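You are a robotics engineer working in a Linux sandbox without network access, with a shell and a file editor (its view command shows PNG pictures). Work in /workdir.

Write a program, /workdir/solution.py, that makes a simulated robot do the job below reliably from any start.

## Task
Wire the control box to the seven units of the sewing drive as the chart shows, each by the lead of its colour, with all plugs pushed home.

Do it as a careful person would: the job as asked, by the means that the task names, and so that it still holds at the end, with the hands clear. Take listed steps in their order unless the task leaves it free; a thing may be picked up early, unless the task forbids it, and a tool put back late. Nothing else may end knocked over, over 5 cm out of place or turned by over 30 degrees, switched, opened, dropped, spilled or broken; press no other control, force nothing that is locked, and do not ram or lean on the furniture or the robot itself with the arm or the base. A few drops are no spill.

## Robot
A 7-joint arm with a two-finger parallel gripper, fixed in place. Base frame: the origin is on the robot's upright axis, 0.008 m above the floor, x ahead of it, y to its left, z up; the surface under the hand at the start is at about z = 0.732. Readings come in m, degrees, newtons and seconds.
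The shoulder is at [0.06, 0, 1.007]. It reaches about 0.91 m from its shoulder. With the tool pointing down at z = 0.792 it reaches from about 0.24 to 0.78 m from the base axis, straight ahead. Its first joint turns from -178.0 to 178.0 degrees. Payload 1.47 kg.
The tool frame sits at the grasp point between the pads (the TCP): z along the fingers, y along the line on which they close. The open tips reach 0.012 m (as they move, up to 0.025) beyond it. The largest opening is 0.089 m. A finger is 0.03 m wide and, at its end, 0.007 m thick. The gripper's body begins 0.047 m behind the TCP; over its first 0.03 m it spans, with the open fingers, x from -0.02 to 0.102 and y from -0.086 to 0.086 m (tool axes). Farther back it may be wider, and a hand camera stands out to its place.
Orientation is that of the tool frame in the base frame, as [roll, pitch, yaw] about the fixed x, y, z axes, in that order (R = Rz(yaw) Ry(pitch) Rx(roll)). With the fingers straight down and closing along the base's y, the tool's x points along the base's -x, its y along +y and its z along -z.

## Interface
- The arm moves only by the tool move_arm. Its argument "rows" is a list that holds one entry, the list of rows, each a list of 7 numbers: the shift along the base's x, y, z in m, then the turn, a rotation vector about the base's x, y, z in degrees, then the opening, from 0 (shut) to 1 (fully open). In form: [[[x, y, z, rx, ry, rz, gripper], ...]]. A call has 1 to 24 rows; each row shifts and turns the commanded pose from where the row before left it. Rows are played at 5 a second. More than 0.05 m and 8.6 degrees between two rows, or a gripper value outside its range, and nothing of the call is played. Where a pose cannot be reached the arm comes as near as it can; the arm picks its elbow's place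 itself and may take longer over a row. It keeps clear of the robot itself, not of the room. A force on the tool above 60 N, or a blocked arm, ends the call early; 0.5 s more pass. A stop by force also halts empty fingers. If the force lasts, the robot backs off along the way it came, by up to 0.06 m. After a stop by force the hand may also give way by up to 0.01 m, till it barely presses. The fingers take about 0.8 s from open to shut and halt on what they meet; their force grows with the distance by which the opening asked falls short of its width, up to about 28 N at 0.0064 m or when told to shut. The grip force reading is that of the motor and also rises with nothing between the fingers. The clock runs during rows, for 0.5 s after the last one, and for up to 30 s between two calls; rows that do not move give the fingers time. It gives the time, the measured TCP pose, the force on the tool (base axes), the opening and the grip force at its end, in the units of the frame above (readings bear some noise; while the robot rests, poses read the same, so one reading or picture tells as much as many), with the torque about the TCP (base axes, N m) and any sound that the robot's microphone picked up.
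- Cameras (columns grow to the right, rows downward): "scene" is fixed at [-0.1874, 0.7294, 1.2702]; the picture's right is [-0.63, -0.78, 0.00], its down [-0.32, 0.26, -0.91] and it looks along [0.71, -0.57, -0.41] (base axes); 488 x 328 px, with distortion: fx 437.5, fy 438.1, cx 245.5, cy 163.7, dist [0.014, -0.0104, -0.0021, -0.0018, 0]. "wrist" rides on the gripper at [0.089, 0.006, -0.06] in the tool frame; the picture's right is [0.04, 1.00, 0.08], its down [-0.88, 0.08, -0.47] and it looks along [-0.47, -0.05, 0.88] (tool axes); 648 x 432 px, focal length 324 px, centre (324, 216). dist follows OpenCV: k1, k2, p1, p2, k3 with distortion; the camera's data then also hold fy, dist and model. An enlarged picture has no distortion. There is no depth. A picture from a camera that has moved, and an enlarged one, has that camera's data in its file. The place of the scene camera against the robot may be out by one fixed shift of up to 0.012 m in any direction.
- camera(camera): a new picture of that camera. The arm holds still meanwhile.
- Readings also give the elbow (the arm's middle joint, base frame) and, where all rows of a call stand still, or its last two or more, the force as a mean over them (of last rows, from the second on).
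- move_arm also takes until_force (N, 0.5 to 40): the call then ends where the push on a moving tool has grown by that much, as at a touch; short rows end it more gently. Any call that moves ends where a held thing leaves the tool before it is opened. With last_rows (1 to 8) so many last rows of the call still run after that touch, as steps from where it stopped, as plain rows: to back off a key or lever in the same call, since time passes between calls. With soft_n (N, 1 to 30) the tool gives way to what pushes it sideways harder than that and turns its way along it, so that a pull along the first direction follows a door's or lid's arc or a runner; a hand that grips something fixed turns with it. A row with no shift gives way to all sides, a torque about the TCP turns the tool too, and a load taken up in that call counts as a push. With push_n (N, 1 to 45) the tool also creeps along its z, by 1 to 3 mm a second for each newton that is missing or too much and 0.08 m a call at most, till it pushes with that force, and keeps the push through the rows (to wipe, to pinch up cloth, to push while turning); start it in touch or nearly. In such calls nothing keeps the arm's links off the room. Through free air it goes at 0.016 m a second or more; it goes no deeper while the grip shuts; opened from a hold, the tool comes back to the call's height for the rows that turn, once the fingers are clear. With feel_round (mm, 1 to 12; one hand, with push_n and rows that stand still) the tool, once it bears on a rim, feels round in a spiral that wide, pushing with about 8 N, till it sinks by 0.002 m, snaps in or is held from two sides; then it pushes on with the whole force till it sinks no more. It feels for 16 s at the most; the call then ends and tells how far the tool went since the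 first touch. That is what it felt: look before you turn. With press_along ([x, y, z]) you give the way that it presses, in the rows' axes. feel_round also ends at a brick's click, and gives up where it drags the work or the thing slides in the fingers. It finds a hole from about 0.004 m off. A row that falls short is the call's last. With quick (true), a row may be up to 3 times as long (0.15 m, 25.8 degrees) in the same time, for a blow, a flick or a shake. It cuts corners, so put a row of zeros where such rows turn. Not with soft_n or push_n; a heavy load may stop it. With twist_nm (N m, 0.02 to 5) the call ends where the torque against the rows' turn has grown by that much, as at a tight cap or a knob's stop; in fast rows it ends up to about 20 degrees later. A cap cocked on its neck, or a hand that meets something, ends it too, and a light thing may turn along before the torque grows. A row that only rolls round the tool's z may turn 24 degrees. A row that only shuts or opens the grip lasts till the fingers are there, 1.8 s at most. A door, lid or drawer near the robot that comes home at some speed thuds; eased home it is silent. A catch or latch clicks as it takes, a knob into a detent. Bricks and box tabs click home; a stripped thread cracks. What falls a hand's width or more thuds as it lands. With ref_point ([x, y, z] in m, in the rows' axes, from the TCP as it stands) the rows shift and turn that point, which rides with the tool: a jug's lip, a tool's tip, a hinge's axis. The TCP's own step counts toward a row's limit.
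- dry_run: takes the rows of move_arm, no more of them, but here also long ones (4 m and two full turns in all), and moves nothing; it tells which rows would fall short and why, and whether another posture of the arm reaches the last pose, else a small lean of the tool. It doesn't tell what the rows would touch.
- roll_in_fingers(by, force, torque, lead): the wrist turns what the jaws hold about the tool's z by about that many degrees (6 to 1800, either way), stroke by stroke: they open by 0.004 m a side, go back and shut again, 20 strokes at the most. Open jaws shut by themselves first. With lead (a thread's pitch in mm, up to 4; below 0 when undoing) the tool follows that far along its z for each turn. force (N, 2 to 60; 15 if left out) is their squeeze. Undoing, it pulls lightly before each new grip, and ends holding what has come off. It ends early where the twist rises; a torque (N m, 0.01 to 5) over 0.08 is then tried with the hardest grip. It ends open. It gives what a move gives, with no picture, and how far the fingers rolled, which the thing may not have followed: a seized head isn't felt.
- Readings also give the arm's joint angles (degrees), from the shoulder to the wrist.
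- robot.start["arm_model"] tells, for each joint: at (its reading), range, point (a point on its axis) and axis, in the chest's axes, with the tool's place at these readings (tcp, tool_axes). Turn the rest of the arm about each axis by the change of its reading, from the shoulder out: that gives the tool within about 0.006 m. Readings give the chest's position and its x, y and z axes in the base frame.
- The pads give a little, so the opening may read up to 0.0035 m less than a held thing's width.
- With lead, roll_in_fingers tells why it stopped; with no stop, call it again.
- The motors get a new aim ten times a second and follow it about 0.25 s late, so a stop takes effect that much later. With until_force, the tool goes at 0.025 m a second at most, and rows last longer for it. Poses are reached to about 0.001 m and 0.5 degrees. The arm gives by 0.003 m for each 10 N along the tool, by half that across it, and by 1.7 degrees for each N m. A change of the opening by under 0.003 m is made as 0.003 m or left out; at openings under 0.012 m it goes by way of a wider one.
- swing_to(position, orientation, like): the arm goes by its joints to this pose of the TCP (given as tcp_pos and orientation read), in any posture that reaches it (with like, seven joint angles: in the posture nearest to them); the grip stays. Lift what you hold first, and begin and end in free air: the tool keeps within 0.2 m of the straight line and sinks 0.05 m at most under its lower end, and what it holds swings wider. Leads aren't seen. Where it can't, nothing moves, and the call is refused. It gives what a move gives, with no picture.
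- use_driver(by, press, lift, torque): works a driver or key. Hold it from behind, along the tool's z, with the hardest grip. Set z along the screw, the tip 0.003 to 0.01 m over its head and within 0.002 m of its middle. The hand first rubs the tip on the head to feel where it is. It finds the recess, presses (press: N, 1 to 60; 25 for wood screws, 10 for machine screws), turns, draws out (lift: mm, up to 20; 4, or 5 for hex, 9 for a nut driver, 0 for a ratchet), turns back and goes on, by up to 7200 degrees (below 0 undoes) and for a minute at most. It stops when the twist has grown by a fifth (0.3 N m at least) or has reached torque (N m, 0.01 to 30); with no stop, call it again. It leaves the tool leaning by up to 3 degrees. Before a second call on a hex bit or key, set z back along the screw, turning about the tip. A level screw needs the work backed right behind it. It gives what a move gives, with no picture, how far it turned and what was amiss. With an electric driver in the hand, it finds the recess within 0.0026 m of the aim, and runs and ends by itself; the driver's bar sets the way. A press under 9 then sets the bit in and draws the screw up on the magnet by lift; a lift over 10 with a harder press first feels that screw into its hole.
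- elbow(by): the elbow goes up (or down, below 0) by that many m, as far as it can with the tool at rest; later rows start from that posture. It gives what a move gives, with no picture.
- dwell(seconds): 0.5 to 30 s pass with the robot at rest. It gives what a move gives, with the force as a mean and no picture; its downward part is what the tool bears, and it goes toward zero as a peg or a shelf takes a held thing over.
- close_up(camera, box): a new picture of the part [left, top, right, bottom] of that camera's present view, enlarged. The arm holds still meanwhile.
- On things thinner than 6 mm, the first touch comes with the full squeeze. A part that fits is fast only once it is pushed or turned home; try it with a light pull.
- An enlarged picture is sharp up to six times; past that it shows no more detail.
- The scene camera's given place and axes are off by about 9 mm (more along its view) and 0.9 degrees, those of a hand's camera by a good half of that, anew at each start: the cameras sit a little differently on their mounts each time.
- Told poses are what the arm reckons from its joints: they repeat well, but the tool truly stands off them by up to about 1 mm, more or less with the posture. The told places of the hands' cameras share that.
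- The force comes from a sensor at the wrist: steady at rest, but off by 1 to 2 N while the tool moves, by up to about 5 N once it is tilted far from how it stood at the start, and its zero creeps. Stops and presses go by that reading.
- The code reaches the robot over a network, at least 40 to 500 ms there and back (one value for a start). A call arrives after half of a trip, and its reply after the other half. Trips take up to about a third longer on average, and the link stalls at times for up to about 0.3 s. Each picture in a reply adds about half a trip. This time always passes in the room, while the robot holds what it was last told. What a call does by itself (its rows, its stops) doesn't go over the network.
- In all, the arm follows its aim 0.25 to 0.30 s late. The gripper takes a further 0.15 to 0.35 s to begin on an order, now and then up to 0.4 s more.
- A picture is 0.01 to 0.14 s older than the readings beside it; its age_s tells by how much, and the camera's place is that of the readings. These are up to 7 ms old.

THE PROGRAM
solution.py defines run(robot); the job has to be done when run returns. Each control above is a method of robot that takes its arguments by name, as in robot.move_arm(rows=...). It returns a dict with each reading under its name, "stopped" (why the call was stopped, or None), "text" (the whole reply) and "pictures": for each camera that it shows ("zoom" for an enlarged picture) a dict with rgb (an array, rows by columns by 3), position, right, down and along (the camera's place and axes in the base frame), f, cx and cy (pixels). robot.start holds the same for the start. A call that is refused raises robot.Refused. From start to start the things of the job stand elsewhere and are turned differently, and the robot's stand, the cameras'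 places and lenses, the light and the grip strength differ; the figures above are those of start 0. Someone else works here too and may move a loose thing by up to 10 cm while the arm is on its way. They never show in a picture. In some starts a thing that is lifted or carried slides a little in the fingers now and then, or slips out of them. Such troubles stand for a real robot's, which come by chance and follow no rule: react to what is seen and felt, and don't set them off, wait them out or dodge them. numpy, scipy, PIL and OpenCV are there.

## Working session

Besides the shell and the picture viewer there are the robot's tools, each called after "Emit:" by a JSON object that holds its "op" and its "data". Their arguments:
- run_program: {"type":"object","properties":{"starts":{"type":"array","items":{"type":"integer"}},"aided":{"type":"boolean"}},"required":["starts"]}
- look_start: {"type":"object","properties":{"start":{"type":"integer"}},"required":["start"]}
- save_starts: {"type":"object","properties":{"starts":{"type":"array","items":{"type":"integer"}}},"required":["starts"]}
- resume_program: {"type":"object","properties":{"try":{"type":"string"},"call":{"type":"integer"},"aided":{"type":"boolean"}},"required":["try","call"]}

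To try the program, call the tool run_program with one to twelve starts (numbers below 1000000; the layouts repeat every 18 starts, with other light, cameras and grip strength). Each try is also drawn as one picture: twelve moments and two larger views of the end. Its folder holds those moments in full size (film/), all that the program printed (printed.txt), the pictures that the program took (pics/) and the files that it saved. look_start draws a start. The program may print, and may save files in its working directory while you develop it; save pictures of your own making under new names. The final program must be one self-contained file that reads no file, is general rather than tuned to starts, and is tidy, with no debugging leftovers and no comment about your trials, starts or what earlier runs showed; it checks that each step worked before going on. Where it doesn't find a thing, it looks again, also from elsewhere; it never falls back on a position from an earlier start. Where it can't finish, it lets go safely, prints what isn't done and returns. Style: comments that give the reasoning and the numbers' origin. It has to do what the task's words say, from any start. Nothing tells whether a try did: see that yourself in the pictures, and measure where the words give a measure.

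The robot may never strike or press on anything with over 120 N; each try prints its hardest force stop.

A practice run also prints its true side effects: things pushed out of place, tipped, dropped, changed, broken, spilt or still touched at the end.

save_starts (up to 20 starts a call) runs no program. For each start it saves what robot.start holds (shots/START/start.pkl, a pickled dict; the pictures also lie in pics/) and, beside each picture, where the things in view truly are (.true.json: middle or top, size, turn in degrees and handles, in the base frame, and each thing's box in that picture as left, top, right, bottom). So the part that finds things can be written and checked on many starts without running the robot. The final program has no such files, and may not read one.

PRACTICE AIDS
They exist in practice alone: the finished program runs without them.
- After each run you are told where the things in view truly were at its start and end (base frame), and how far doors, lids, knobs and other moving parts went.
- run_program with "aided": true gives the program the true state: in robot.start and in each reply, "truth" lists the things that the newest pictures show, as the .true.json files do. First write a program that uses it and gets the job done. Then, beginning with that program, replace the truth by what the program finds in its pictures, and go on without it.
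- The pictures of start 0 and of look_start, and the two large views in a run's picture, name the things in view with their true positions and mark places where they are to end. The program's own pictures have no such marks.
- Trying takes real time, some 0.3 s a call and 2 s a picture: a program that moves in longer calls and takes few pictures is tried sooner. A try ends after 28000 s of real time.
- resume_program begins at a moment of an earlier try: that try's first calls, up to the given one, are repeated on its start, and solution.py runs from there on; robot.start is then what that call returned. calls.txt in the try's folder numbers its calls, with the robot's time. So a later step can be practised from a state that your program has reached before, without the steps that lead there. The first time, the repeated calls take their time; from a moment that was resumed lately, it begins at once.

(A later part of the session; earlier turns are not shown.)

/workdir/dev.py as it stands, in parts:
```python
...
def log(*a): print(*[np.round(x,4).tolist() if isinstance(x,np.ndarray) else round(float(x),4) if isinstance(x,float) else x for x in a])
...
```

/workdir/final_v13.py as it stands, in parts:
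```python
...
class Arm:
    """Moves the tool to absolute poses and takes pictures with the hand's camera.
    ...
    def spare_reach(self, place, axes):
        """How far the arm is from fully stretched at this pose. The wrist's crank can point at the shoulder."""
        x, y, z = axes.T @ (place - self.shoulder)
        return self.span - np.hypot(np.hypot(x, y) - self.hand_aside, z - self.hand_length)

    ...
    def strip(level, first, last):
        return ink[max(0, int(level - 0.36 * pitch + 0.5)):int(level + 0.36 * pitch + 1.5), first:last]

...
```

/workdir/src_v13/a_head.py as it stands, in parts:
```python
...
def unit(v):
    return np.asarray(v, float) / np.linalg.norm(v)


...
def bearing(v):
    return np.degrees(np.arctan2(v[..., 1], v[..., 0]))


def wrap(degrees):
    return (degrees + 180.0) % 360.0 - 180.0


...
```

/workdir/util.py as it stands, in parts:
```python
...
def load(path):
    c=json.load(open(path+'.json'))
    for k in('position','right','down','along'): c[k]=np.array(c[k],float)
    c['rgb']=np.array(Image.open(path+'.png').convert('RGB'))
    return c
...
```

```bash
cd /workdir; cat resume.txt; cat resume_tail.py; cat resume_body.py | head -20; cat > solution.py <<'E'
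def run(robot):
    print(robot.start["text"])
    import numpy as np
    p=np.array(robot.start["tcp_pos"]);u=-p[:2]/np.linalg.norm(p[:2])
    r=robot.move_arm(rows=[[[float(u[0]*.04),float(u[1]*.04),0,0,0,0,1],[0,0,0,0,0,0,1]]])
    print(r["text"])
E
```

```text
049_start91 1372.7 yellow
049_start150 1722.7 purple
049_start102 397 purple
049_start133 781 blue
045_start114 1018.5 purple
045_start94 710.8 blue
def run(robot):
    import pickle, glob, json
    RUN, T, COL = min((l.split() for l in open('/workdir/resume.txt') if l.strip()), key=lambda l: abs(float(l[1])-robot.start['time']))
    def conv(o):
        if isinstance(o,list): return [conv(a) for a in o]
        if isinstance(o,dict):
            d={k:conv(a) for k,a in o.items() if k!='__c'}
            if '__c' in o:
                x=object.__new__(globals()[o['__c']]);x.__dict__.update(d);return x
            return d
        return o
    f=min(glob.glob(f'/workdir/runs/{RUN}/stock*.pkl'),key=lambda f:abs(int(f[-10:-4])-float(T)))
    views,bench,pal,S=conv(pickle.load(open(f,'rb')))
    st=pickle.load(open(sorted(glob.glob('/workdir/shots/*/start.pkl'))[0],'rb'))
    now=dict(robot.move_arm(rows=[[[0]*6+[1]]]));now['pictures']=robot.camera(camera='wrist')['pictures'];now['arm_model']=st['arm_model']
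    robot.start.update(now)
    job=Job(robot);arm=job.arm
    arm.side=bearing(arm.place)+wrap(arm.side-bearing(arm.place));arm.note_pose()
    v=views[0];arm.fix=np.concatenate([v.told_axes.T@(v.place-v.told_place),Rotation.from_matrix(v.told_axes.T@v.axes).as_rotvec()])
    job.bench,job.palette=bench,pal
    job.sockets=[Socket(n,p,c,k,np.sign((p-arm.shoulder)@bench.left)) for n,p,c,k,fl in S]
    for s,x in zip(job.sockets,S): s.filled=x[4]
    for a,b in zip(job.sockets[::2],job.sockets[1::2]): a.mate,b.mate=b,a
    job.hand=Hand(arm,bench);job.prepare=lambda:None
    exec(open('/workdir/resume_body.py').read(),{**globals(),**locals()})
for s in job.sockets: s.misses = 0 if s.colour == COL else 99
for _ in range(3):
    try:
        if not job.next_step(job.overview()): break
    except Caught as caught:
        job.hand.get_clear(*caught.args)
job.take_stock(job.overview())
```

Emit:
{"op": "resume_program", "data": {"try": "059_start175", "call": 23, "aided": true}}

```text
start 175: the program ran to its end; ended at 31 s after 1 calls; force stops 0; side effects: none; picture: runs/061_start175/film.png
truly, at the start (base frame, m): blue lead middle [0.212, 0.511, 0.749]; blue plug middle [0.092, 0.722, 0.752], turned -1.0 degrees; blue plug middle [0.403, 0.349, 0.752], turned -111.0 degrees; green lead middle [0.388, 0.491, 0.749]; green plug middle [0.251, 0.698, 0.752], turned 44.0 degrees; green plug middle [0.564, 0.356, 0.752], turned -80.0 degrees; yellow lead middle [0.213, 0.41, 0.75]; yellow plug middle [0.031, 0.584, 0.752], turned 38.0 degrees; yellow plug middle [0.334, 0.191, 0.752], turned -162.0 degrees; red lead middle [0.403, 0.4, 0.749]; red plug middle [0.262, 0.613, 0.752], turned 33.0 degrees; red plug middle [0.551, 0.198,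 0.752], turned -125.0 degrees; white lead middle [0.307, 0.28, 0.749]; white plug middle [0.115, 0.441, 0.752], turned 70.0 degrees; white plug middle [0.472, 0.09, 0.752], turned -122.0 degrees; orange lead middle [0.282, 0.548, 0.75]
truly, at the end (base frame, m): blue lead middle [0.212, 0.511, 0.749]; blue plug middle [0.092, 0.722, 0.752], turned -1.0 degrees; blue plug middle [0.403, 0.349, 0.752], turned -111.0 degrees; green lead middle [0.388, 0.491, 0.749]; green plug middle [0.251, 0.698, 0.752], turned 44.0 degrees; green plug middle [0.564, 0.356, 0.752], turned -80.0 degrees; yellow lead middle [0.213, 0.41, 0.75]; yellow plug middle [0.031, 0.584, 0.752], turned 38.0 degrees; yellow plug middle [0.334, 0.191, 0.752], turned -162.0 degrees; red lead middle [0.403, 0.4, 0.749]; red plug middle [0.262, 0.613, 0.752], turned 33.0 degrees; red plug middle [0.551, 0.198, 0.752], turned -125.0 degrees; white lead middle [0.307, 0.28, 0.749]; white plug middle [0.115, 0.441, 0.752], turned 70.0 degrees; white plug middle [0.472, 0.09, 0.752], turned -122.0 degrees; orange lead middle [0.282, 0.548, 0.75]
time: 29.8
tcp_pos: [0.4759, 0.5048, 1.0164]
orientation: [-179.7, 3.2, -35.8]
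contact_force: [0.1, -0.2, -0.2]
moment: [0.03, 0.01, 0.0]
grip_width: 0.0888
finger_force: 0.0
joint angles: [47.6, 69.9, -20.5, -3.3, 24.5, 113.2, 86.0]
elbow: [0.2708, 0.2031, 1.0611]
out of reach, approached as far as the arm can: row 1 (row 1: joint 4 at its end (1 is at the shoulder); short by 0.011 m and 5.0 degrees)
joints allow a turn about the tool's z of: [80.0, -260.0]
chest position: [-0.0001, 0.0001, 1.0071]
chest axes: [[1.0, 0.0, 0.0], [0.0, 1.0, 0.0], [0.0, 0.0, 1.0]]
time: 30.6
tcp_pos: [0.4749, 0.503, 1.016]
orientation: [-179.8, 3.2, -35.8]
contact_force: [-0.2, 0.0, 0.0]
moment: [0.0, -0.03, 0.0]
grip_width: 0.0888
finger_force: 0.0
joint angles: [47.3, 70.5, -20.4, -4.6, 24.6, 113.8, 86.3]
elbow: [0.2719, 0.2028, 1.0581]
out of reach, approached as far as the arm can: row 1 (row 1: joint 4 at its end (1 is at the shoulder); short by 0.039 m and 0.0 degrees)
joints allow a turn about the tool's z of: [80.0, -260.0]
chest position: [-0.0001, 0.0001, 1.0071]
chest axes: [[1.0, 0.0, 0.0], [0.0, 1.0, 0.0], [0.0, 0.0, 1.0]]
```

```bash
cd /workdir; cp final_v13.py solution.py; cat > t80.py <<'E'
exec(open('dev.py').read())
import re,types
st=pickle.load(open(sorted(glob.glob('/workdir/shots/*/start.pkl'))[0],'rb'))
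arm=Arm(types.SimpleNamespace(start=st));print(arm.span,arm.hand_aside,arm.hand_length)
A=[]
for f in sorted(glob.glob('/workdir/runs/0[45][0-9]_start*/log.txt')):
    last=''
    for l in open(f):
        m=re.match(r'    (mv|swing) ([\d.]+) (\[[^]]*\]) (\[[^]]*\]) .* w ([\d.-]+) (\[[^]]*\])',l)
        if m:
            j=eval(m.group(6))
            if j[3]<45:
                sp=arm.spare_reach(np.array(eval(m.group(3))),Rotation.from_euler('xyz',eval(m.group(4)),degrees=True).as_matrix())
                A.append((j[3],round(sp,4),f.split('/')[-2],float(m.group(2)),eval(m.group(3))[2],float(m.group(5)),j,'reach' in l,last[:30]))
        elif not l.startswith(('   ','truth')): last=l.strip()
for lo in range(-5,45,3):
    s=[a for a in A if lo<=a[0]<lo+3]
    if s: print(lo,len(s),sum(a[3]<60 for a in s),np.percentile([a[1] for a in s],[0,50,100]))
for a in sorted(a for a in A if a[3]>60)[:30]: print(a)
E
python3 t80.py; grep -n "within_reach\|spare_reach\|relax()" src/*.py | cut -c1-190; grep -h "'row [0-9]*'}" runs/05[0-7]_start*/log.txt | sed -E 's/ F \[[^]]*\] M \[[^]]*\]//' | cut -c1-130 | head -12;  grep -h "robot's body" runs/05[0-7]_start*/log.txt | sed -E 's/ F \[[^]]*\] M \[[^]]*\]//' | cut -c1-130 | head
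```

```text
0.6488279716714838 0.07599358194469913 0.24679198
16 8 8 [0.0001 0.0009 0.0013]
19 15 14 [-0.0001  0.0002  0.0006]
22 16 16 [-0.0002  0.0001  0.0004]
25 13 13 [-0.0001  0.0004  0.0006]
28 5 5 [0.0008 0.0009 0.0013]
31 5 3 [0.0022 0.0023 0.003 ]
34 12 5 [0.0026 0.0039 0.0051]
37 27 4 [0.0046 0.0056 0.0074]
40 47 9 [0.007  0.0085 0.0101]
43 81 1 [0.0097 0.011  0.012 ]
(21, np.float64(0.0001), '057_start136', 548.8, 0.8087, 0.0148, [74, 77, 7, 21, -6, 78, 35], False, 'profile 15.5:0(0,0) 14.0:0(-0,')
(32, np.float64(0.0022), '049_start102', 1489.2, 0.8051, 0.014, [93, 77, -28, 32, 11, 54, 46], False, 'profile 14.0:-0(0,-0) 13.5:-0(')
(33, np.float64(0.0024), '057_start136', 547.5, 0.8088, 0.0151, [73, 71, 8, 33, -7, 72, 35], False, 'profile 15.5:0(0,0) 14.0:0(-0,')
(34, np.float64(0.0031), '049_start102', 1488.2, 0.8051, 0.014, [94, 76, -28, 34, 11, 53, 46], False, 'profile 14.0:-0(0,-0) 13.5:-0(')
(35, np.float64(0.0039), '057_start136', 546.3, 0.8092, 0.0148, [73, 70, 8, 35, -7, 73, 36], False, 'profile 15.5:0(0,0) 14.0:0(-0,')
(35, np.float64(0.0042), '049_start102', 1487.2, 0.8052, 0.014, [94, 76, -28, 35, 11, 52, 46], False, 'profile 14.0:-0(0,-0) 13.5:-0(')
(36, np.float64(0.0039), '057_start136', 557.3, 0.8403, 0.022, [74, 66, 5, 36, -5, 72, 35], False, 'RESULT the unit for port 1 blu')
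(36, np.float64(0.0046), '057_start136', 545.1, 0.8091, 0.0148, [73, 69, 8, 36, -7, 72, 36], False, 'profile 15.5:0(0,0) 14.0:0(-0,')
(36, np.float64(0.005), '054_start168', 1281.8, 0.8051, 0.014, [0, 70, 15, 36, -13, 70, -29], False, 'profile -0.1:5(0,-0) -1.6:7(1,')
(36, np.float64(0.0051), '054_start168', 1280.8, 0.8051, 0.014, [0, 70, 15, 36, -13, 70, -29], False, 'profile -0.1:5(0,-0) -1.6:7(1,')
(37, np.float64(0.0046), '057_start136', 550.0, 0.8083, 0.0148, [74, 69, 6, 37, -5, 70, 35], False, 'profile 9.7:5(0,1) 9.8:8(-1,1)')
(37, np.float64(0.0048), '049_start102', 1491.2, 0.8051, 0.014, [95, 75, -29, 37, 11, 51, 46], False, 'profile 8.6:4(-1,-0) 7.3:4(-1,')
(37, np.float64(0.0049), '049_start102', 1494.7, 0.8057, 0.0213, [95, 75, -29, 37, 10, 51, 46], False, 'RESULT the unit for port 1 blu')
(37, np.float64(0.0053), '049_start102', 1486.2, 0.8057, 0.014, [95, 75, -28, 37, 11, 51, 45], False, 'profile 14.0:-0(0,-0) 13.5:-0(')
(37, np.float64(0.0053), '057_start136', 543.8, 0.8089, 0.0148, [73, 68, 8, 37, -7, 71, 36], False, 'profile 15.5:0(0,0) 14.0:0(-0,')
(37, np.float64(0.006), '056_start186', 277.8, 0.8045, 0.014, [75, 69, -11, 37, 10, 71, 29], False, 'profile 14.6:0(0,0) 12.8:0(0,0')
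(38, np.float64(0.005), '057_start136', 551.2, 0.8083, 0.0148, [74, 68, 6, 38, -5, 69, 35], False, 'profile 9.7:5(0,1) 9.8:8(-1,1)')
(38, np.float64(0.005), '057_start136', 552.5, 0.8082, 0.0148, [74, 68, 5, 38, -5, 69, 36], False, 'profile 9.7:5(0,1) 9.8:8(-1,1)')
(38, np.float64(0.005), '057_start136', 553.7, 0.8082, 0.0148, [74, 68, 5, 38, -5, 69, 36], False, 'profile 9.7:5(0,1) 9.8:8(-1,1)')
(38, np.float64(0.0053), '054_start168', 1291.8, 0.8752, 0.0212, [0, 63, 16, 38, -12, 74, -30], False, 'RESULT the unit for port 7 pur')
(38, np.float64(0.0054), '049_start102', 1492.2, 0.8051, 0.014, [95, 74, -29, 38, 11, 51, 46], False, 'profile 8.6:4(-1,-0) 7.3:4(-1,')
(38, np.float64(0.0056), '049_start102', 1490.2, 0.8051, 0.014, [95, 74, -28, 38, 11, 50, 45], False, 'profile 8.6:4(-1,-0) 7.3:4(-1,')
(38, np.float64(0.0058), '044_start82', 784.0, 0.8767, 0.0217, [84, 63, -20, 38, 16, 74, 30], False, 'RESULT the unit for port 1 blu')
(38, np.float64(0.0058), '049_start102', 1493.3, 0.805, 0.014, [95, 74, -29, 38, 11, 50, 46], False, 'profile 8.6:4(-1,-0) 7.3:4(-1,')
(38, np.float64(0.0058), '054_start168', 1279.8, 0.8051, 0.014, [0, 69, 15, 38, -13, 69, -29], False, 'profile -0.1:5(0,-0) -1.6:7(1,')
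(38, np.float64(0.0059), '049_start102', 1485.3, 0.8057, 0.014, [95, 74, -29, 38, 11, 51, 46], False, 'profile 14.0:-0(0,-0) 13.5:-0(')
(39, np.float64(0.0059), '049_start95', 778.2, 0.8693, 0.0213, [46, 62, -2, 39, -3, 73, 49], False, 'RESULT the unit for port 1 blu')
(39, np.float64(0.0063), '049_start100', 1576.4, 0.8757, 0.0215, [81, 62, -8, 39, 3, 73, 34], False, 'RESULT the unit for port 1 blu')
(39, np.float64(0.0063), '057_start136', 555.1, 0.8104, 0.022, [74, 68, 5, 39, -5, 68, 35], False, 'RESULT the unit for port 1 blu')
(39, np.float64(0.0064), '049_start132', 857.6, 0.8746, 0.0212, [-2, 63, 17, 39, -11, 73, -31], False, 'RESULT the unit for port 7 pur')
src/b_arm.py:57:    def spare_reach(self, place, axes):
src/b_arm.py:62:    def within_reach(self, place, axes, spare=0.005):
src/b_arm.py:64:        while self.spare_reach(place, axes) < spare:
src/b_arm.py:163:            self.relax()
src/f_grasp.py:42:        if min(arm.spare_reach(self.place - self.way_in * lift, self.axes) for lift in (0, 0.04)) < 0.005:
src/f_hold.py:50:            if arm.spare_reach(socket.place - axes @ self.shoulder, axes) > spare:
src/g_hand.py:91:            free = arm.move(arm.within_reach(place, arm.aim_axes), until_force=5)
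src/g_hand.py:112:            arm.move(arm.within_reach(start + by_way_of, arm.aim_axes), until_force=4)
src/g_hand.py:133:        arm.move(arm.within_reach(last.place + UP * 0.25 - heading(last.side) * 0.06, last.axes), until_force=self.tug)
src/g_hand.py:148:            low = arm.within_reach(self.bench.at(left, max(out, 0.12), TIP - 0.002), hand_axes(arm.side), 0.03)
src/g_hand.py:159:        level = arm.within_reach(socket.place - self.bench.inward * 0.0015 - UP * 0.028 - axes @ CORNER, axes) + UP * 0.028
src/g_hand.py:199:        arm.move(arm.within_reach(arm.aim + UP * 0.13, arm.aim_axes), until_force=5)
src/g_hand.py:200:        above = arm.within_reach(np.array([*place[:2], arm.aim[2]]), hand_axes(self.bench.facing, lean))
src/g_hand.py:335:        arm.travel(arm.within_reach(place + UP * 0.1, axes), self.bench.facing, lean, opening)
src/h_job.py:15:        self.arm.travel(self.arm.within_reach(above, hand_axes(self.arm.side), 0.02), lean=UPRIGHT)
src/h_job.py:101:            if self.arm.spare_reach(place, axes) > 0.005:
src/h_job.py:103:        self.arm.travel(self.arm.within_reach(place, axes), side, lean, 0.02)
src/h_job.py:363:        end = self.arm.within_reach(end - bench.inward * max(0, 0.11 - bench.locate(end)[1]), grasp.axes, 0.02)
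    elbow 45.6 [0.3868, -0.1651, 1.0086] [-179.9, -27.0, -23.0] w 0.0887 [-15, -43, -12, 156, -10, 40, 3]   {'out of reach, approa
    elbow 170.3 [0.3855, -0.1645, 1.01] [179.9, -27.0, -23.0] w 0.0884 [-8, -45, -18, 155, -19, 42, 10]   {'out of reach, approach
    elbow 1051.1 [0.3856, -0.1639, 1.009] [-180.0, -27.2, -22.8] w 0.0887 [-25, -43, -2, 156, 1, 40, -5]   {'out of reach, approac
    elbow 81.4 [0.3708, -0.1469, 1.0073] [-180.0, -31.9, -21.8] w 0.0887 [-10, -54, -17, 163, -20, 39, 10]   {'out of reach, appro
    elbow 318.0 [0.3719, -0.1488, 1.0066] [179.9, -31.6, -21.8] w 0.0887 [-10, -53, -17, 162, -20, 39, 10]   {'out of reach, appro
    elbow 550.9 [0.3722, -0.1479, 1.0057] [180.0, -32.0, -21.9] w 0.0887 [-18, -52, -9, 163, -9, 37, 2]   {'out of reach, approach
    elbow 715.0 [0.3711, -0.1481, 1.0057] [179.9, -32.0, -21.5] w 0.0883 [-18, -52, -8, 163, -8, 37, 1]   {'out of reach, approach
    elbow 1408.3 [0.3712, -0.1484, 1.0055] [-179.8, -31.8, -21.6] w 0.0887 [-13, -53, -14, 163, -16, 38, 7]   {'out of reach, appr
    elbow 2451.2 [0.3728, -0.1493, 1.0061] [179.8, -32.1, -21.4] w 0.0887 [-10, -53, -17, 163, -20, 38, 10]   {'out of reach, appr
    elbow 59.8 [0.3686, -0.1807, 1.0081] [-179.8, -30.5, -26.6] w 0.0888 [-16, -48, -15, 160, -15, 38, 7]   {'out of reach, approa
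    elbow 318.8 [0.3674, -0.1826, 1.0089] [179.9, -30.1, -26.2] w 0.0888 [-9, -50, -22, 158, -25, 40, 13]   {'out of reach, approa
    elbow 537.2 [0.3678, -0.1819, 1.0086] [179.9, -30.3, -26.3] w 0.0888 [-19, -48, -12, 160, -12, 38, 4]   {'out of reach, approa
    mv 1572.7 [0.4257, 0.3803, 0.7902] [-140.8, 0.1, -100.2] w 0.0068 [114, 43, -59, 130, -9, 14, 175]   {'out of reach, approache
    mv 1591.0 [0.421, 0.392, 0.8348] [-140.9, 0.1, -100.2] w 0.0068 [119, 37, -64, 128, -12, 21, 175] {'until_force': 8}  {'out of
    mv 1592.2 [0.4203, 0.3901, 0.823] [-140.9, -0.1, -100.3] w 0.0068 [118, 38, -63, 129, -12, 20, 175] {'until_force': 3}  {'out 
    mv 1594.7 [0.4203, 0.39, 0.8245] [-140.9, -0.1, -100.3] w 0.0128 [118, 38, -63, 129, -12, 20, 175] {'until_force': 5}  {'out o
    mv 2554.9 [0.2717, 0.3192, 0.7916] [-136.0, 0.3, -65.0] w 0.0072 [-40, 113, 73, 168, -159, 113, 176]   {'out of reach, approac
    mv 2556.0 [0.2719, 0.3193, 0.7914] [-136.0, 0.3, -65.0] w 0.0072 [-40, 113, 73, 168, -159, 113, 176] {'until_force': 14}  {'ou
    mv 2557.0 [0.2719, 0.3193, 0.7914] [-136.0, 0.3, -65.0] w 0.0072 [-40, 113, 73, 168, -159, 113, 176] {'until_force': 14}  {'ou
    mv 2562.0 [0.2602, 0.3135, 0.7716] [-136.0, 0.1, -65.0] w 0.0133 [-42, 114, 66, 169, -165, 112, 176] {'until_force': 5}  {'out
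    mv 2577.0 [0.2788, 0.3433, 1.0201] [-151.8, 0.2, -64.9] w 0.0133 [16, 114, 148, 139, -111, 155, 175]   {'out of reach, approac
    mv 2828.3 [0.2394, 0.3339, 0.7913] [-133.8, 0.2, -52.9] w 0.0072 [121, 25, -32, 169, 37, -44, 113]   {'out of reach, approache
```

```bash
cd /workdir; cat src/g_hand.py | grep -v "# DEV"
```

```text
MOST_PUSH = 37   # newtons: under a harder level push the wrist gives way
# Where a hole is felt for, in steps to the left and up. The middle comes again once the face's depth is known.
SPOTS = (((0, 0), (0, -1), (0, 1), (0, 0)),
         ((0, 0), (0, -2), (0, 2), (1, 0), (-1, 0), (0, 0)),
         ((1, 1), (-1, 1), (1, -1), (-1, -1), (0, -3), (0, 3)))


class Hand:
    """The handwork: picking up, laying down and plugging in."""

    def __init__(self, arm, bench):
        self.arm, self.bench = arm, bench
        self.tug = 8   # the pull in newtons at which a lead counts as caught

    def take(self, grasp, leeway, aim=0.0):
        """Lower the fingers round a thing to `aim` over the bench. Returns whether they got below `leeway`, and so closed."""
        arm = self.arm
        arm.move(grasp.place - grasp.way_in * 0.045 + UP * 0.03, grasp.side, grasp.lean, grasp.opening)
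        arm.move(grasp.place - grasp.way_in * 0.045)
        arm.zero_force()
        arm.engaged = True
        for spreads in range(3):
            arm.move(grasp.place + grasp.way_in * (-aim or 0.004), until_force=3)
            height = (arm.place - grasp.place)[2]
            if not aim + 0.0022 < height < 0.009 or spreads == 2:
                break
            # A finger stands on another lead: draw that aside by opening, and come down anew.
            arm.shift(UP * (arm.force[2] - 2.5) * 0.0003)
            arm.grip(grasp.opening + 0.026 - 0.001 * min(abs(grasp.roll), 16))
            arm.shift(-grasp.way_in * 0.006)
            arm.grip(grasp.opening)
        if height > leeway:
            return False
        if abs(grasp.roll) > 10 and not aim:
            # The lower finger comes off the bench as it closes, so the hand can follow it down.
            arm.grip(grasp.width + 0.002)
            arm.shift(grasp.way_in * 0.004, until_force=3)
        if arm.reading["stopped"]:
            arm.ease()
            arm.shift(UP * 0.0004)
        arm.grip(grasp.closing)
        return True

    def holds_corners(self, plug):
        return plug.kind == "flat" and plug.width + 0.001 < self.arm.width < np.hypot(plug.width, plug.height) + 0.0005

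    def holds(self, plug):
        return abs(self.arm.width - plug.width) <= 0.001 or self.holds_corners(plug)

    def inspect(self, hold):
        """Correct a hold by a picture of the plug in the fingers. Returns whether the plug was made out."""
        arm = self.arm
        view = arm.look(arm.place + arm.axes @ hold.shoulder, 4)
        return hold.measure(view, arm.place, arm.axes, arm.width)

    def square_up(self, plug, grasp, socket):
        """If a flat plug stands further on its corner than the hand can roll at the socket, lean into it. Returns the grasp."""
        arm = self.arm
        hold = Hold.from_bench(plug, grasp, arm.place, arm.width)
        if self.inspect(hold) and not hold.seat(arm, self.bench, socket):
            raised = plug.at(plug.middle + UP * 0.002, plug.pointing)
            leant = plug_grasp(self.bench, raised, grasp.pitch, np.clip(-hold.roll, -24, 24))
            if leant.possible(arm):
                arm.grip(grasp.opening + 0.003)
                arm.shift(UP * 0.03, until_force=5)
                self.take(leant, 0.004)
                return leant
        return grasp

    def let_go(self, opening, away=UP, height=0.135):
        """Open and rise. A loop of cord that hangs on a finger slides off once the hand is turned, high over its sockets."""
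        arm = self.arm
        arm.grip(opening)
        arm.engaged = False
        free, way = arm.shift(away * 0.03, until_force=5), -np.copysign(1, arm.side - bearing(arm.aim))
        for _ in range(8):
            if not free:
                left, out, up = self.bench.locate(arm.aim + unit(arm.force * (1, 1, 0) + self.bench.inward) * 0.035)
                twist = np.clip(arm.side - bearing(arm.aim) + 50 * way * (up > 0.12), -165, 165)
                arm.ease()
                arm.move(self.bench.at(left, max(out, 0.08), up), bearing(arm.aim) + twist, until_force=8)
                height = 0.28
            place = np.array([*arm.aim[:2], self.bench.origin[2] + height])
            free = arm.move(arm.within_reach(place, arm.aim_axes), until_force=5)
            if free:
                break

    def get_clear(self, place, side, lean):
        """After a move that met something: go back the same way, lay down what is held, and rise."""
        arm = self.arm
        arm.ease()
        arm.move(place, side, lean, until_force=10)
        if arm.width > arm.opening + 0.0015:
            arm.move(np.array([*arm.aim[:2], self.bench.origin[2] + TIP]), until_force=3)
        self.let_go(0.04, height=0.28)

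    def set_down(self, grasp, pivot, shift, turn_by, by_way_of=None):
        """Carry what was gripped over the other leads and lay it down. If it is caught, lay it half way back and return False."""
        arm = self.arm
        start, side = arm.aim, arm.side
        end = pivot + shift + turn(UP, turn_by) @ (grasp.place - pivot)
        arm.shift(-grasp.way_in * 0.05, until_force=self.tug)
        if by_way_of is not None:
            arm.move(arm.within_reach(start + by_way_of, arm.aim_axes), until_force=4)
        free = arm.move(end + UP * 0.052, side + turn_by, until_force=self.tug)
        if not free:
            end = np.array([*(arm.aim + start)[:2] / 2, end[2]])
            arm.move(end + UP * 0.052, (side + arm.side) / 2, until_force=self.tug + 4)
        arm.move(np.array([*end[:2], min(start[2], end[2] + 0.006) + 0.001]), until_force=3)
        self.let_go(grasp.opening + 0.004, height=0.135 if free else 0.28)
        return free

    def roll_over(self, first, last):
        """Roll a plug about its own axis, from the attitude of one grasp on its sleeve into that of another.

        The bends that its cord has taken would roll it back. Lifted high and laid down again, the cord takes new ones.
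        """
        arm = self.arm
        if not (self.take(first, 0.004) and arm.width > 0.002 and arm.shift(UP * 0.025, until_force=self.tug)):
            self.let_go(first.opening, -first.way_in)
            return
        arm.move(last.place + UP * 0.025, lean=last.lean)
        arm.zero_force()
        arm.move(arm.within_reach(last.place + UP * 0.25 - heading(last.side) * 0.06, last.axes), until_force=self.tug)
        arm.move(last.place + UP * 0.025, until_force=self.tug)
        arm.move(last.place, until_force=3)
        self.let_go(last.opening, -last.way_in)

    def put_back(self, hold):
        """Draw the plug back from the faces and lay it down."""
        arm = self.arm
        left, out, _ = self.bench.locate(arm.aim)
        if out < 0.07:
            arm.shift(-self.bench.inward * 0.03, until_force=30)
        arm.ease()
        if arm.width > 0.002:
            lean = leaning(np.clip(hold.pitch, 0, 35), np.clip(hold.roll, -35, 35))
            low = arm.within_reach(self.bench.at(left, max(out, 0.12), TIP - 0.002), hand_axes(arm.side), 0.03)
            arm.move(low + UP * 0.055, lean=lean, until_force=8)
            arm.move(np.array([*arm.aim[:2], low[2]]), until_force=3)
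            arm.shift(UP * 0.002)
        self.let_go(0.025)

    def wipe(self, socket):
        """Run the fingers down the face, 1.5 mm off it. A loop of cord that leans there takes the bend and stays down."""
        arm = self.arm
        lean = leaning(max(22, pitch_for(arm, self.bench, socket) or 37))   # so the gripper and the camera pass the housing
        axes = hand_axes(self.bench.facing, lean)
        level = arm.within_reach(socket.place - self.bench.inward * 0.0015 - UP * 0.028 - axes @ CORNER, axes) + UP * 0.028
        arm.travel(level + UP * 0.08, self.bench.facing, lean, 0.003)
        arm.move(level + UP * 0.04)
        arm.move(level - UP * 0.028, until_force=4)
        arm.shift(UP * 0.002 - self.bench.inward * 0.02, until_force=4)
        self.let_go(0.006)

    def press(self, home, force, least_gap):
        """Push toward `home` in small steps. Returns whether the plug stood the force before the gap had closed so far.

        The arm sags sideways as it pushes, which would cock the plug in the fingers. So each step also gives
        way to the force from the side, which would also jam the pin in its hole.
        """
        arm, inward = self.arm, self.bench.inward
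        line, stalled, snapped = arm.place, 0, "snap" in arm.heard
        for _ in range(45):
            strayed = arm.place - line
            aside = arm.force * 0.00035 - (strayed - np.clip(strayed, -0.003, 0.003))
            if not arm.shift(inward * min(0.0015, (force + arm.force @ inward) * 0.0004) + aside - inward * (aside @ inward)):
                return "left the tool" not in str(arm.reading["stopped"])
            push = -arm.force @ inward
            if "snap" in arm.heard and not snapped:   # the catch takes a millimetre or two short of the stop
                force, snapped = min(force, push + 8), True
            stalled = stalled + 1 if push > min(force - 2, MOST_PUSH - 4) else 0
            if stalled >= (1 if snapped else 3) or (home - arm.place) @ inward < least_gap:
                break
        return stalled > 0

    def carry(self, place, lean):
        """Bring the plug there, pointing at the faces. If a loop catches on it, try again high up, where that slides off."""
        arm = self.arm
        start, side = arm.aim, arm.side
        if arm.move(place, self.bench.facing, lean, until_force=self.tug) or arm.width < 0.005:
            return arm.width >= 0.005
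        arm.move((start + arm.aim) / 2, (side + arm.side) / 2, until_force=self.tug + 4)
        arm.move(arm.within_reach(arm.aim + UP * 0.13, arm.aim_axes), until_force=5)
        above = arm.within_reach(np.array([*place[:2], arm.aim[2]]), hand_axes(self.bench.facing, lean))
        return arm.move(above, self.bench.facing, lean, until_force=self.tug) and arm.move(place, until_force=self.tug)

    def find_hole(self, hold, home, roll, spots):
        """Start the pin in its hole. Its tapered nose finds that from 1.4 mm off, so the spots to try lie 1.8 mm apart."""
        arm, inward, pin = self.arm, self.bench.inward, hold.plug.pin
        start, face = home - inward * (pin + 0.004), pin + 0.0017
        arm.move(start + UP * 0.015, lean=leaning(hold.pitch, roll))
        arm.move(start - inward * 0.001)
        for left, up in spots:
            arm.move(start + 0.0018 * (left * self.bench.left + up * UP))
            if not arm.engaged:
                arm.zero_force()
                arm.engaged, arm.heard = True, ""
            if not self.press(home, 6, pin - 0.003):
                return True
            # A tight hole takes a firmer push. On the face that would only slide the plug in the fingers, so the nose must be in.
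            gap = (home - arm.place) @ inward
            if gap < face - 0.0012 and not self.press(arm.place, 15, -0.0009):
                return True
            face = max(face, gap)
            arm.shift(-inward * 0.008)
        return False

    def offer(self, hold, socket):
        """Bring the plug to the socket and start its pin in the hole. Returns the hand's place for having it home, or None."""
        arm, inward, plug = self.arm, self.bench.inward, hold.plug
        home, roll = hold.seat(arm, self.bench, socket) or hold.seat(arm, self.bench, socket, -1.0)
        # Each round of tries begins with a look at the plug, which may have shifted in the fingers.
        for spots in SPOTS:
            arm.engaged = False
            if not self.carry(home - inward * 0.055 + UP * 0.027, leaning(hold.pitch, roll)) or not self.holds(plug):
                return None
            if not self.inspect(hold) or hold.pitch < -1:
                return None
            hold.pitch = max(hold.pitch, LEAST_PITCH - 3)   # the hole forgives a few degrees
            seat = hold.seat(arm, self.bench, socket) or hold.seat(arm, self.bench, socket, 0.004)
            if seat is None:
                return None
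            home, roll = seat
            if self.find_hole(hold, home, roll, spots):
                return home if self.holds(plug) else None
            arm.shift(-inward * 0.01)
        return None

    def regrip(self, hold, new, opening, closing=0.0):
        """Change the grip on a plug whose pin is far enough in to bear it."""
        arm = self.arm
        arm.ease()
        shoulder = arm.place + arm.axes @ hold.shoulder
        lean = leaning(new.pitch, new.roll)
        arm.grip(opening)
        arm.move(shoulder - hand_axes(self.bench.facing, lean) @ new.shoulder, self.bench.facing, lean, step=0.008)
        arm.grip(closing)
        return new

    def lean_at(self, hold, station, socket):
        """Get a leaning grip on a flat plug, for a socket that is otherwise out of reach.

        The bench leaves the fingers no room for that, so the plug is stuck half way into a nearer socket and taken anew.
        """
        home = self.offer(hold, station)
        if home is None:
            return None
        self.press(home, 7, 0.005)
        hold = self.regrip(hold, Hold.for_reach(hold.plug, socket), 0.023)
        self.arm.shift(-self.bench.inward * 0.04, step=0.003)
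        self.arm.shift(UP * 0.03 - self.bench.inward * 0.02)
        return hold if self.arm.width > hold.plug.width else None

    def push_from_behind(self, hold, socket, opening):
        """For a plug that slides in the fingers: close them behind its body and push there. Returns whether it stood firm."""
        arm, plug = self.arm, hold.plug
        # How far it has slid is not known, so take it to be hardly in, and feel forward for the body.
        gap = (socket.place - arm.place - arm.axes @ hold.shoulder) @ self.bench.inward
        hold.shoulder = hold.shoulder + hold.ahead * (gap - plug.pin + 0.001)
        behind = Hold.by_corner(plug, 0.028 * plug.size, 0.0025, hold.pitch, -np.degrees(np.arcsin(arm.aim_axes[2, 1])))
        self.regrip(hold, behind, opening, 0.008)
        home = socket.place - arm.aim_axes @ behind.shoulder
        self.press(home, 5, -0.004)
        arm.grip(0.0)
        firm = self.press(home, 20 if "snap" in arm.heard else MOST_PUSH, -0.005)
        arm.ease()
        return firm

    def push_home(self, hold, socket):
        """Put the held plug into the socket, push it till it snaps in, and let go. Returns whether it did."""
        arm, opening = self.arm, hold.plug.width + 0.0075
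        home, socket.empty = self.offer(hold, socket), False
        if home is None:
            self.put_back(hold)
            return False
        firm = self.press(home, MOST_PUSH, max(-0.003, 0.0015 - hold.overhang))
        arm.ease()
        if "snap" not in arm.heard and (home - arm.place) @ self.bench.inward > 0.6 * hold.plug.pin:   # it is jammed in the mouth
            self.put_back(hold)
            return False
        if "snap" not in arm.heard:   # a plug that the grip holds askew snaps in as it is let go
            arm.grip(opening)
        if not (firm and "snap" in arm.heard):
            self.push_from_behind(hold, socket, opening)
        self.release(opening)
        return "snap" in arm.heard

    def release(self, opening):
        """Leave a plug in its socket, by a way that passes its neighbours and the housing."""
        fingers = self.arm.axes[:, 2]
        self.let_go(opening, unit(UP - fingers) if abs(self.arm.axes[2, 1]) < 0.1 else -fingers)

    def plug_in(self, plug, grasp, socket, station):
        """Put the plug just gripped into the socket, by way of a station if need be. Returns whether it snapped home."""
        arm, inward = self.arm, self.bench.inward
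        hold = Hold.from_bench(plug, grasp, arm.place, arm.width)
        arm.shift(-grasp.way_in * 0.06 - inward * max(0.0, 0.06 - self.bench.locate(arm.aim)[1]) * 0.5, until_force=self.tug)
        arm.opening = 0.0   # off the bench, the full squeeze
        reaching = hold if station is socket else self.lean_at(hold, station, socket)
        if reaching is None:
            self.put_back(hold)
            return False
        return self.push_home(reaching, socket)

    def reseat(self, plug, socket):
        """Pull at a plug that may be only half in its socket, and plug it in anew if it comes. Returns whether it is home."""
        arm, opening = self.arm, plug.width + 0.009
        pitch = pitch_for(arm, self.bench, socket)
        # It may droop, so the fingers reach well below the hole.
        hold = Hold.by_corner(plug, 0.0055, 0.008, pitch, 0.0) if pitch else Hold.for_reach(plug, socket)
        home, roll = hold.seat(arm, self.bench, socket) or hold.seat(arm, self.bench, socket, -1.0)
        lean = leaning(hold.pitch, roll)
        place, axes = home + plug.shoulder - socket.place, hand_axes(self.bench.facing, lean)
        arm.travel(arm.within_reach(place + UP * 0.1, axes), self.bench.facing, lean, opening)
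        arm.move(place - axes[:, 2] * 0.025)
        if arm.move(place, until_force=5):
            arm.engaged, arm.heard = True, ""
            arm.grip(0.0)
        if not plug.width - 0.002 < arm.width < plug.width + 0.005:
            socket.empty = arm.width < 0.002
            self.release(opening)
            return False
        # One that was home before is not pulled at, unless a plug has been heard to come out.
        if (arm.popped or not socket.doubts) and arm.shift(-self.bench.inward * 0.028, until_force=20) and self.holds(plug):
            return self.push_home(hold, socket)
        # If it holds fast, a last push makes sure that this is not just a tight hole.
        arm.ease()
        firm = self.push_from_behind(hold, socket, opening)
        self.release(opening)
        return firm or "snap" in arm.heard
```

```bash
cd /workdir; sed -n 1,90p src/f_grasp.py; cat > t81.py <<'E'
exec(open('dev.py').read())
import re
A=[]
for f in sorted(glob.glob('/workdir/runs/0[45][0-9]_start*/log.txt')):
    last=''
    for l in open(f):
        m=re.match(r'    (mv|swing) ([\d.]+) (\[[^]]*\]) (\[[^]]*\]) .* w ([\d.-]+) (\[[^]]*\])',l)
        if m:
            j=eval(m.group(6));p=np.array(eval(m.group(3)));R=Rotation.from_euler('xyz',eval(m.group(4)),degrees=True).as_matrix()
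            if abs(j[2])>70 or j[1]>85 or abs(j[4])>100 or abs(j[6])>173 and float(m.group(2))>50:
                A.append((f.split('/')[-2],float(m.group(2)),round(float(np.hypot(*p[:2])),2),float(p[2]),'twist',round(wrap(bearing(R[:,0])-bearing(p))),'lean',round(np.degrees(np.arccos(-R[2,2]))),'out',round(float(R[:2,2]@unit(p[:2])),2),j,'reach' in l,last[:14]))
        elif not l.startswith(('   ','truth')): last=l.strip()
prev=('',0)
for a in A:
    if a[0]!=prev[0] or a[1]>prev[1]+15: print(*a)
    prev=a
E
python3 t81.py | tail -50
```

```text
TIP = 0.0249      # how far the finger tips reach beyond the TCP at narrow openings
CORNER = np.array([0.015, 0.0, TIP])   # their corner on the camera's side
LEAST_PITCH = 7   # while plugging in, the camera is over the housing: this lifts it clear of the lamp's neck
CORD = 0.0045     # a cord's thickness
SLACK = 0.42      # how far apart a lead's ends may be taken: its cord is about 0.47 long


def hand_outline(opening):
    """Points on the outside of the fingers, their knuckles and the gripper's body up to the wrist, in the tool frame."""
    half = opening / 2
    # Half the size along x and y, and the height over the tips.
    profile = np.array([(0.015, half + 0.007, 0), (0.015, half + 0.014, 0.012), (0.015, half + 0.014, 0.048),
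                        (0.008, 0.046, 0.06), (0.008, 0.06, 0.067), (0.008, 0.06, 0.072),
                        (0.028, 0.042, 0.072), (0.028, 0.042, 0.15), (0.05, 0.05, 0.2), (0.05, 0.05, 0.3)])
    x, y, height = np.concatenate([np.linspace(a, b, 8) for a, b in zip(profile, profile[1:])]).T
    return np.concatenate([np.stack([i * x, j * y, TIP - height], 1) for i in (-1, -0.33, 0.33, 1) for j in (-1, -0.33, 0.33, 1)])


class Grasp:
    """The hand with its fingers down on the bench, on either side of a point on the axis of a plug or a cord."""

    def __init__(self, bench, point, side, width, pitch=0.0, roll=0.0):
        self.bench, self.point, self.side, self.width, self.pitch, self.roll = bench, point, side, width, pitch, roll
        self.lean = leaning(pitch, roll)
        self.axes = hand_axes(side, self.lean)
        self.way_in = turn(heading(side), roll) @ -UP
        self.opening, self.closing = width + 0.007, 0.0
        self.place = self.place_at(self.opening)

    def place_at(self, opening):
        """Where the TCP is when the lowest corner of the fingers, open that far, meets the bench."""
        rise = 0.015 * abs(self.axes[2, 0]) + (opening / 2 + 0.007) * abs(self.axes[2, 1])
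        tips = self.point + self.way_in * (self.bench.origin[2] + rise - self.point[2]) / self.way_in[2]
        return tips - TIP * self.axes[:, 2]

    def possible(self, arm):
        """Whether the arm gets there, with the hand clear of the housings (0.081 high), the lamp and the chart."""
        if abs(wrap(self.side - bearing(self.place))) > 168:
            return False
        if min(arm.spare_reach(self.place - self.way_in * lift, self.axes) for lift in (0, 0.04)) < 0.005:
            return False
        left, out, up = self.bench.locate(self.place + hand_outline(self.opening) @ self.axes.T).T
        # A plug in its socket stands out 0.045 with its sleeve.
        if any(np.any((np.abs(left - plugged) < 0.007) & (out < 0.048) & (up < 0.052)) for plugged in self.bench.plugged):
            return False
        return out[up < 0.083].min() > 0.002 and out[up < 0.2].min() > -0.05 and out.min() > -0.15

    def clutter(self, layout, colour):
        """The square millimetres of leads that the fingers would land on, or sweep up as they close. Plugs count fourfold."""
        slope = np.radians(max(self.pitch, 1.0))
        heel = -0.015 * np.cos(slope)
        along = np.arange(heel - 0.002 - 0.005 * np.tan(slope), heel + min(0.032, 0.007 / np.tan(slope)), 0.001)
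        aside = np.arange(0.0, self.opening / 2 + 0.0085, 0.001)
        aside = np.concatenate([aside, -aside[1:]])
        cells = layout.cells(self.point + along[:, None, None] * heading(self.side) + aside[:, None] * heading(self.side + 90))
        own = (layout.maps[colour][cells] > 0.5) & (np.abs(aside) > self.width / 2 + 0.004)
        other = sum(layer[cells] for name, layer in layout.maps.items() if name != colour) > 0.5
        bodies = sum(layer[cells] for name, layer in layout.bodies.items() if name != colour) > 0
        return int(np.sum(own + np.maximum(other, 4 * bodies) * (np.abs(aside) > self.width / 2)))


def body_grasp(bench, plug, point, side, pitch, roll):
    """A grasp on a plug's body. Told to shut, fingers that slip off would ride over it and wedge it hard against the bench."""
    grasp = Grasp(bench, point, side, plug.width, pitch, roll)
    grasp.closing = min(plug.width, plug.laid_flat().width) - 0.0025
    return grasp


def plug_grasp(bench, plug, pitch, roll=0.0):
    """The grip for plugging in: the fingers end 5.5 mm behind the plug's shoulder, so that they stay off the face."""
    point = plug.shoulder - plug.ahead * (0.0055 + 0.015 * np.cos(np.radians(pitch)))
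    return body_grasp(bench, plug, point, plug.pointing, pitch, roll)


def pitch_for(arm, bench, socket):
    """The least pitch of a grip on the bench with which the arm reaches the socket. None if there is none."""
    plug = Plug(socket.colour, socket.kind, bench.size).at(bench.at(0, 0.2, 0.006), 0.0)
    for pitch in range(LEAST_PITCH, 38, 3):
        grasp = plug_grasp(bench, plug, pitch)
        if Hold.from_bench(plug, grasp, grasp.place).seat(arm, bench, socket, 0.016):
            return pitch
    return None


def attitudes(pitches, most_roll):
    """Pairs of pitch and roll, the most upright first. Roll costs more, as it leaves a shallower grip."""
    pairs = [(pitch, roll) for pitch in pitches for roll in range(-most_roll, most_roll + 1, 4)]
    return sorted(pairs, key=lambda pair: abs(pair[0]) + 2 * abs(pair[1]))
049_start91 2295.6 0.57 0.8732 twist 151 lean 0 out -0.0 [174, -39, -111, 108, -41, 63, -119] False stock {'yellow
049_start91 2351.7 0.57 0.8725 twist 151 lean 0 out -0.0 [175, -37, -113, 108, -39, 62, -120] False stock {'yellow
049_start91 2407.8 0.57 0.8735 twist 151 lean 0 out 0.0 [175, -37, -113, 108, -39, 62, -120] False stock {'yellow
049_start91 2464.3 0.57 0.8729 twist 151 lean 0 out 0.0 [174, -39, -111, 108, -41, 63, -119] False stock {'yellow
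049_start91 2520.9 0.58 0.8733 twist 148 lean 0 out 0.0 [175, -42, -110, 106, -44, 65, -115] False stock {'yellow
049_start91 2597.8 0.47 0.9193 twist 92 lean 8 out -0.0 [114, -20, -72, 132, -14, 55, -78] False stock {'yellow
049_start91 2654.3 0.47 0.9181 twist 92 lean 8 out -0.0 [120, -27, -76, 131, -22, 57, -71] False stock {'yellow
049_start91 2710.5 0.47 0.9166 twist 93 lean 8 out -0.01 [121, -23, -77, 130, -18, 56, -76] False stock {'yellow
049_start91 2766.3 0.48 0.916 twist 94 lean 8 out -0.01 [124, -25, -79, 130, -20, 57, -75] False stock {'yellow
049_start91 2822.2 0.47 0.9183 twist 91 lean 8 out -0.0 [123, -30, -78, 130, -25, 58, -68] False stock {'yellow
049_start91 2878.3 0.47 0.9164 twist 93 lean 8 out -0.01 [125, -31, -79, 130, -27, 59, -69] False stock {'yellow
049_start99 112.2 0.41 0.8207 twist 168 lean 4 out 0.01 [-6, -6, -28, 150, 2, 35, -176] False take 0 -4 0.0 
051_start150 1799.1 0.53 0.8758 twist 179 lean 0 out 0.0 [-22, 38, 79, 117, -43, 62, -145] False take 0 0 0.0 h
054_start108 293.4 0.56 0.7655 twist -87 lean 38 out 0.47 [26, 22, -19, 131, -91, 19, 174] False by body 92.0 0
054_start151 196.1 0.54 0.8725 twist 87 lean 24 out 0.4 [-80, -3, 73, 145, 6, 12, -92] False take 0 -24 0.0
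056_start110 398.0 0.59 0.8812 twist -69 lean 0 out -0.0 [-144, -36, 113, 108, 38, 63, 42] False ===== 383.7 po
056_start110 666.4 0.5 0.8821 twist -97 lean 0 out 0.0 [-98, -35, 90, 127, 41, 60, 66] False ===== 652.4 po
056_start116 589.9 0.47 0.8761 twist -117 lean 0 out 0.0 [-36, -25, 91, 130, 31, 54, 100] False ===== 583.1 po
056_start122 939.7 0.65 0.9668 twist 0 lean 38 out 0.61 [126, -11, -124, 126, -31, 12, 24] False ===== 932.7 th
056_start122 1122.9 0.48 0.8784 twist 108 lean 2 out -0.01 [135, -34, -88, 130, -39, 58, -74] False ===== 1110.4 p
056_start124 876.1 0.58 1.0245 twist 74 lean 53 out 0.77 [119, 57, -111, 124, -94, -43, 45] False take 0 24 0.0 
056_start124 907.4 0.6 1.0282 twist 71 lean 53 out 0.75 [149, 28, -106, 139, 3, 2, -59] False SNAG [0.1, -0.
056_start124 1164.9 0.54 0.8843 twist -107 lean 0 out 0.0 [-81, -22, 115, 118, 25, 55, 94] False stock {'blue':
056_start125 823.7 0.55 0.9709 twist 0 lean 37 out 0.61 [-10, -16, -71, 138, -35, 12, 18] False ===== 817.5 th
056_start131 1619.8 0.51 0.8963 twist 93 lean 5 out -0.01 [88, 5, -74, 128, 12, 52, -102] False stock {'yellow
056_start131 2467.4 0.53 0.8764 twist 89 lean 1 out -0.0 [126, -23, -104, 124, -27, 53, -67] False stock {'yellow
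056_start131 3128.5 0.51 0.8873 twist 89 lean 3 out -0.0 [114, -13, -97, 129, -13, 50, -78] False stock {'white'
056_start137 853.7 0.56 1.0258 twist 0 lean 23 out 0.39 [33, 5, 71, 113, -12, 43, 15] False take 0 0 0.0 h
056_start169 1030.9 0.49 0.7893 twist -54 lean 53 out 0.65 [-68, 12, 18, 147, 108, 40, -66] False take 0 -24 0.0
056_start169 1051.4 0.49 0.7885 twist -54 lean 53 out 0.65 [-68, 12, 18, 147, 108, 40, -66] False take 0 -24 0.0
056_start169 1105.0 0.49 0.7886 twist -51 lean 53 out 0.62 [-83, 15, 33, 146, 103, 37, -66] False take 0 -24 0.0
056_start169 1125.5 0.49 0.7887 twist -51 lean 53 out 0.62 [-84, 15, 34, 146, 102, 37, -66] False take 0 -24 0.0
056_start169 1229.0 0.53 0.7891 twist -44 lean 53 out 0.56 [-128, 52, 71, 140, 46, 5, -33] False take 0 -24 0.0
056_start169 1259.7 0.51 0.874 twist -42 lean 53 out 0.54 [-147, 44, 87, 146, 27, 15, -10] False rolled 53 -0.0
056_start169 1572.7 0.57 0.7902 twist -142 lean 39 out 0.39 [114, 43, -59, 130, -9, 14, 175] True take 0 -24 0.0
056_start169 1692.6 0.56 0.871 twist -165 lean 0 out 0.0 [22, 17, 24, 114, -9, 51, 176] False stock {'blue':
057_start136 1537.4 0.43 0.77 twist -120 lean 24 out 0.36 [-50, -18, 107, 158, -38, -2, 170] False close blue [([
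057_start136 1644.9 0.43 1.0158 twist -117 lean 50 out 0.69 [133, -12, -33, 139, 109, -57, 26] False take 0 -24 0.0
057_start136 1668.7 0.38 0.8997 twist -110 lean 0 out 0.0 [39, 11, 22, 116, 175, -54, -56] False rolled 53 -0.0
057_start136 1968.9 0.43 1.0158 twist -109 lean 53 out 0.75 [119, -17, -21, 146, 102, -52, 26] False take 0 -24 0.0
057_start136 1993.2 0.39 0.9008 twist -102 lean 1 out 0.0 [36, 11, 21, 115, 175, -54, -66] False rolled 53 -0.0
057_start136 2023.6 0.43 0.77 twist -109 lean 24 out 0.38 [-56, -17, 112, 160, -25, -8, 147] False close blue [([
057_start136 2267.6 0.4 0.9001 twist -103 lean 0 out 0.0 [173, -42, -93, 117, 135, -68, -25] False rolled 53 -0.0
057_start136 2554.9 0.42 0.7916 twist -115 lean 44 out 0.63 [-40, 113, 73, 168, -159, 113, 176] True take 0 -24 0.0
057_start136 2613.8 0.43 0.7699 twist -113 lean 24 out 0.38 [-58, -17, 112, 156, -50, -5, 171] False close blue [([
057_start136 2738.6 0.42 0.81 twist -125 lean 24 out 0.33 [-4, -9, 69, 156, -42, 14, 175] False close blue [([
057_start136 2838.6 0.43 1.015 twist -115 lean 46 out 0.65 [140, -13, -37, 135, 114, -55, 17] False take 0 -24 0.0
057_start136 2863.0 0.39 0.9002 twist -108 lean 0 out 0.0 [45, 12, 21, 115, 175, -54, -58] False rolled 53 -0.0
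057_start142 919.9 0.46 0.8876 twist -103 lean 2 out -0.01 [-84, -37, 78, 135, 40, 61, 72] False ===== 906.4 po
057_start155 1922.3 0.57 1.0266 twist 0 lean 27 out 0.45 [28, 2, 71, 116, -8, 37, 12] False RESULT the uni
```

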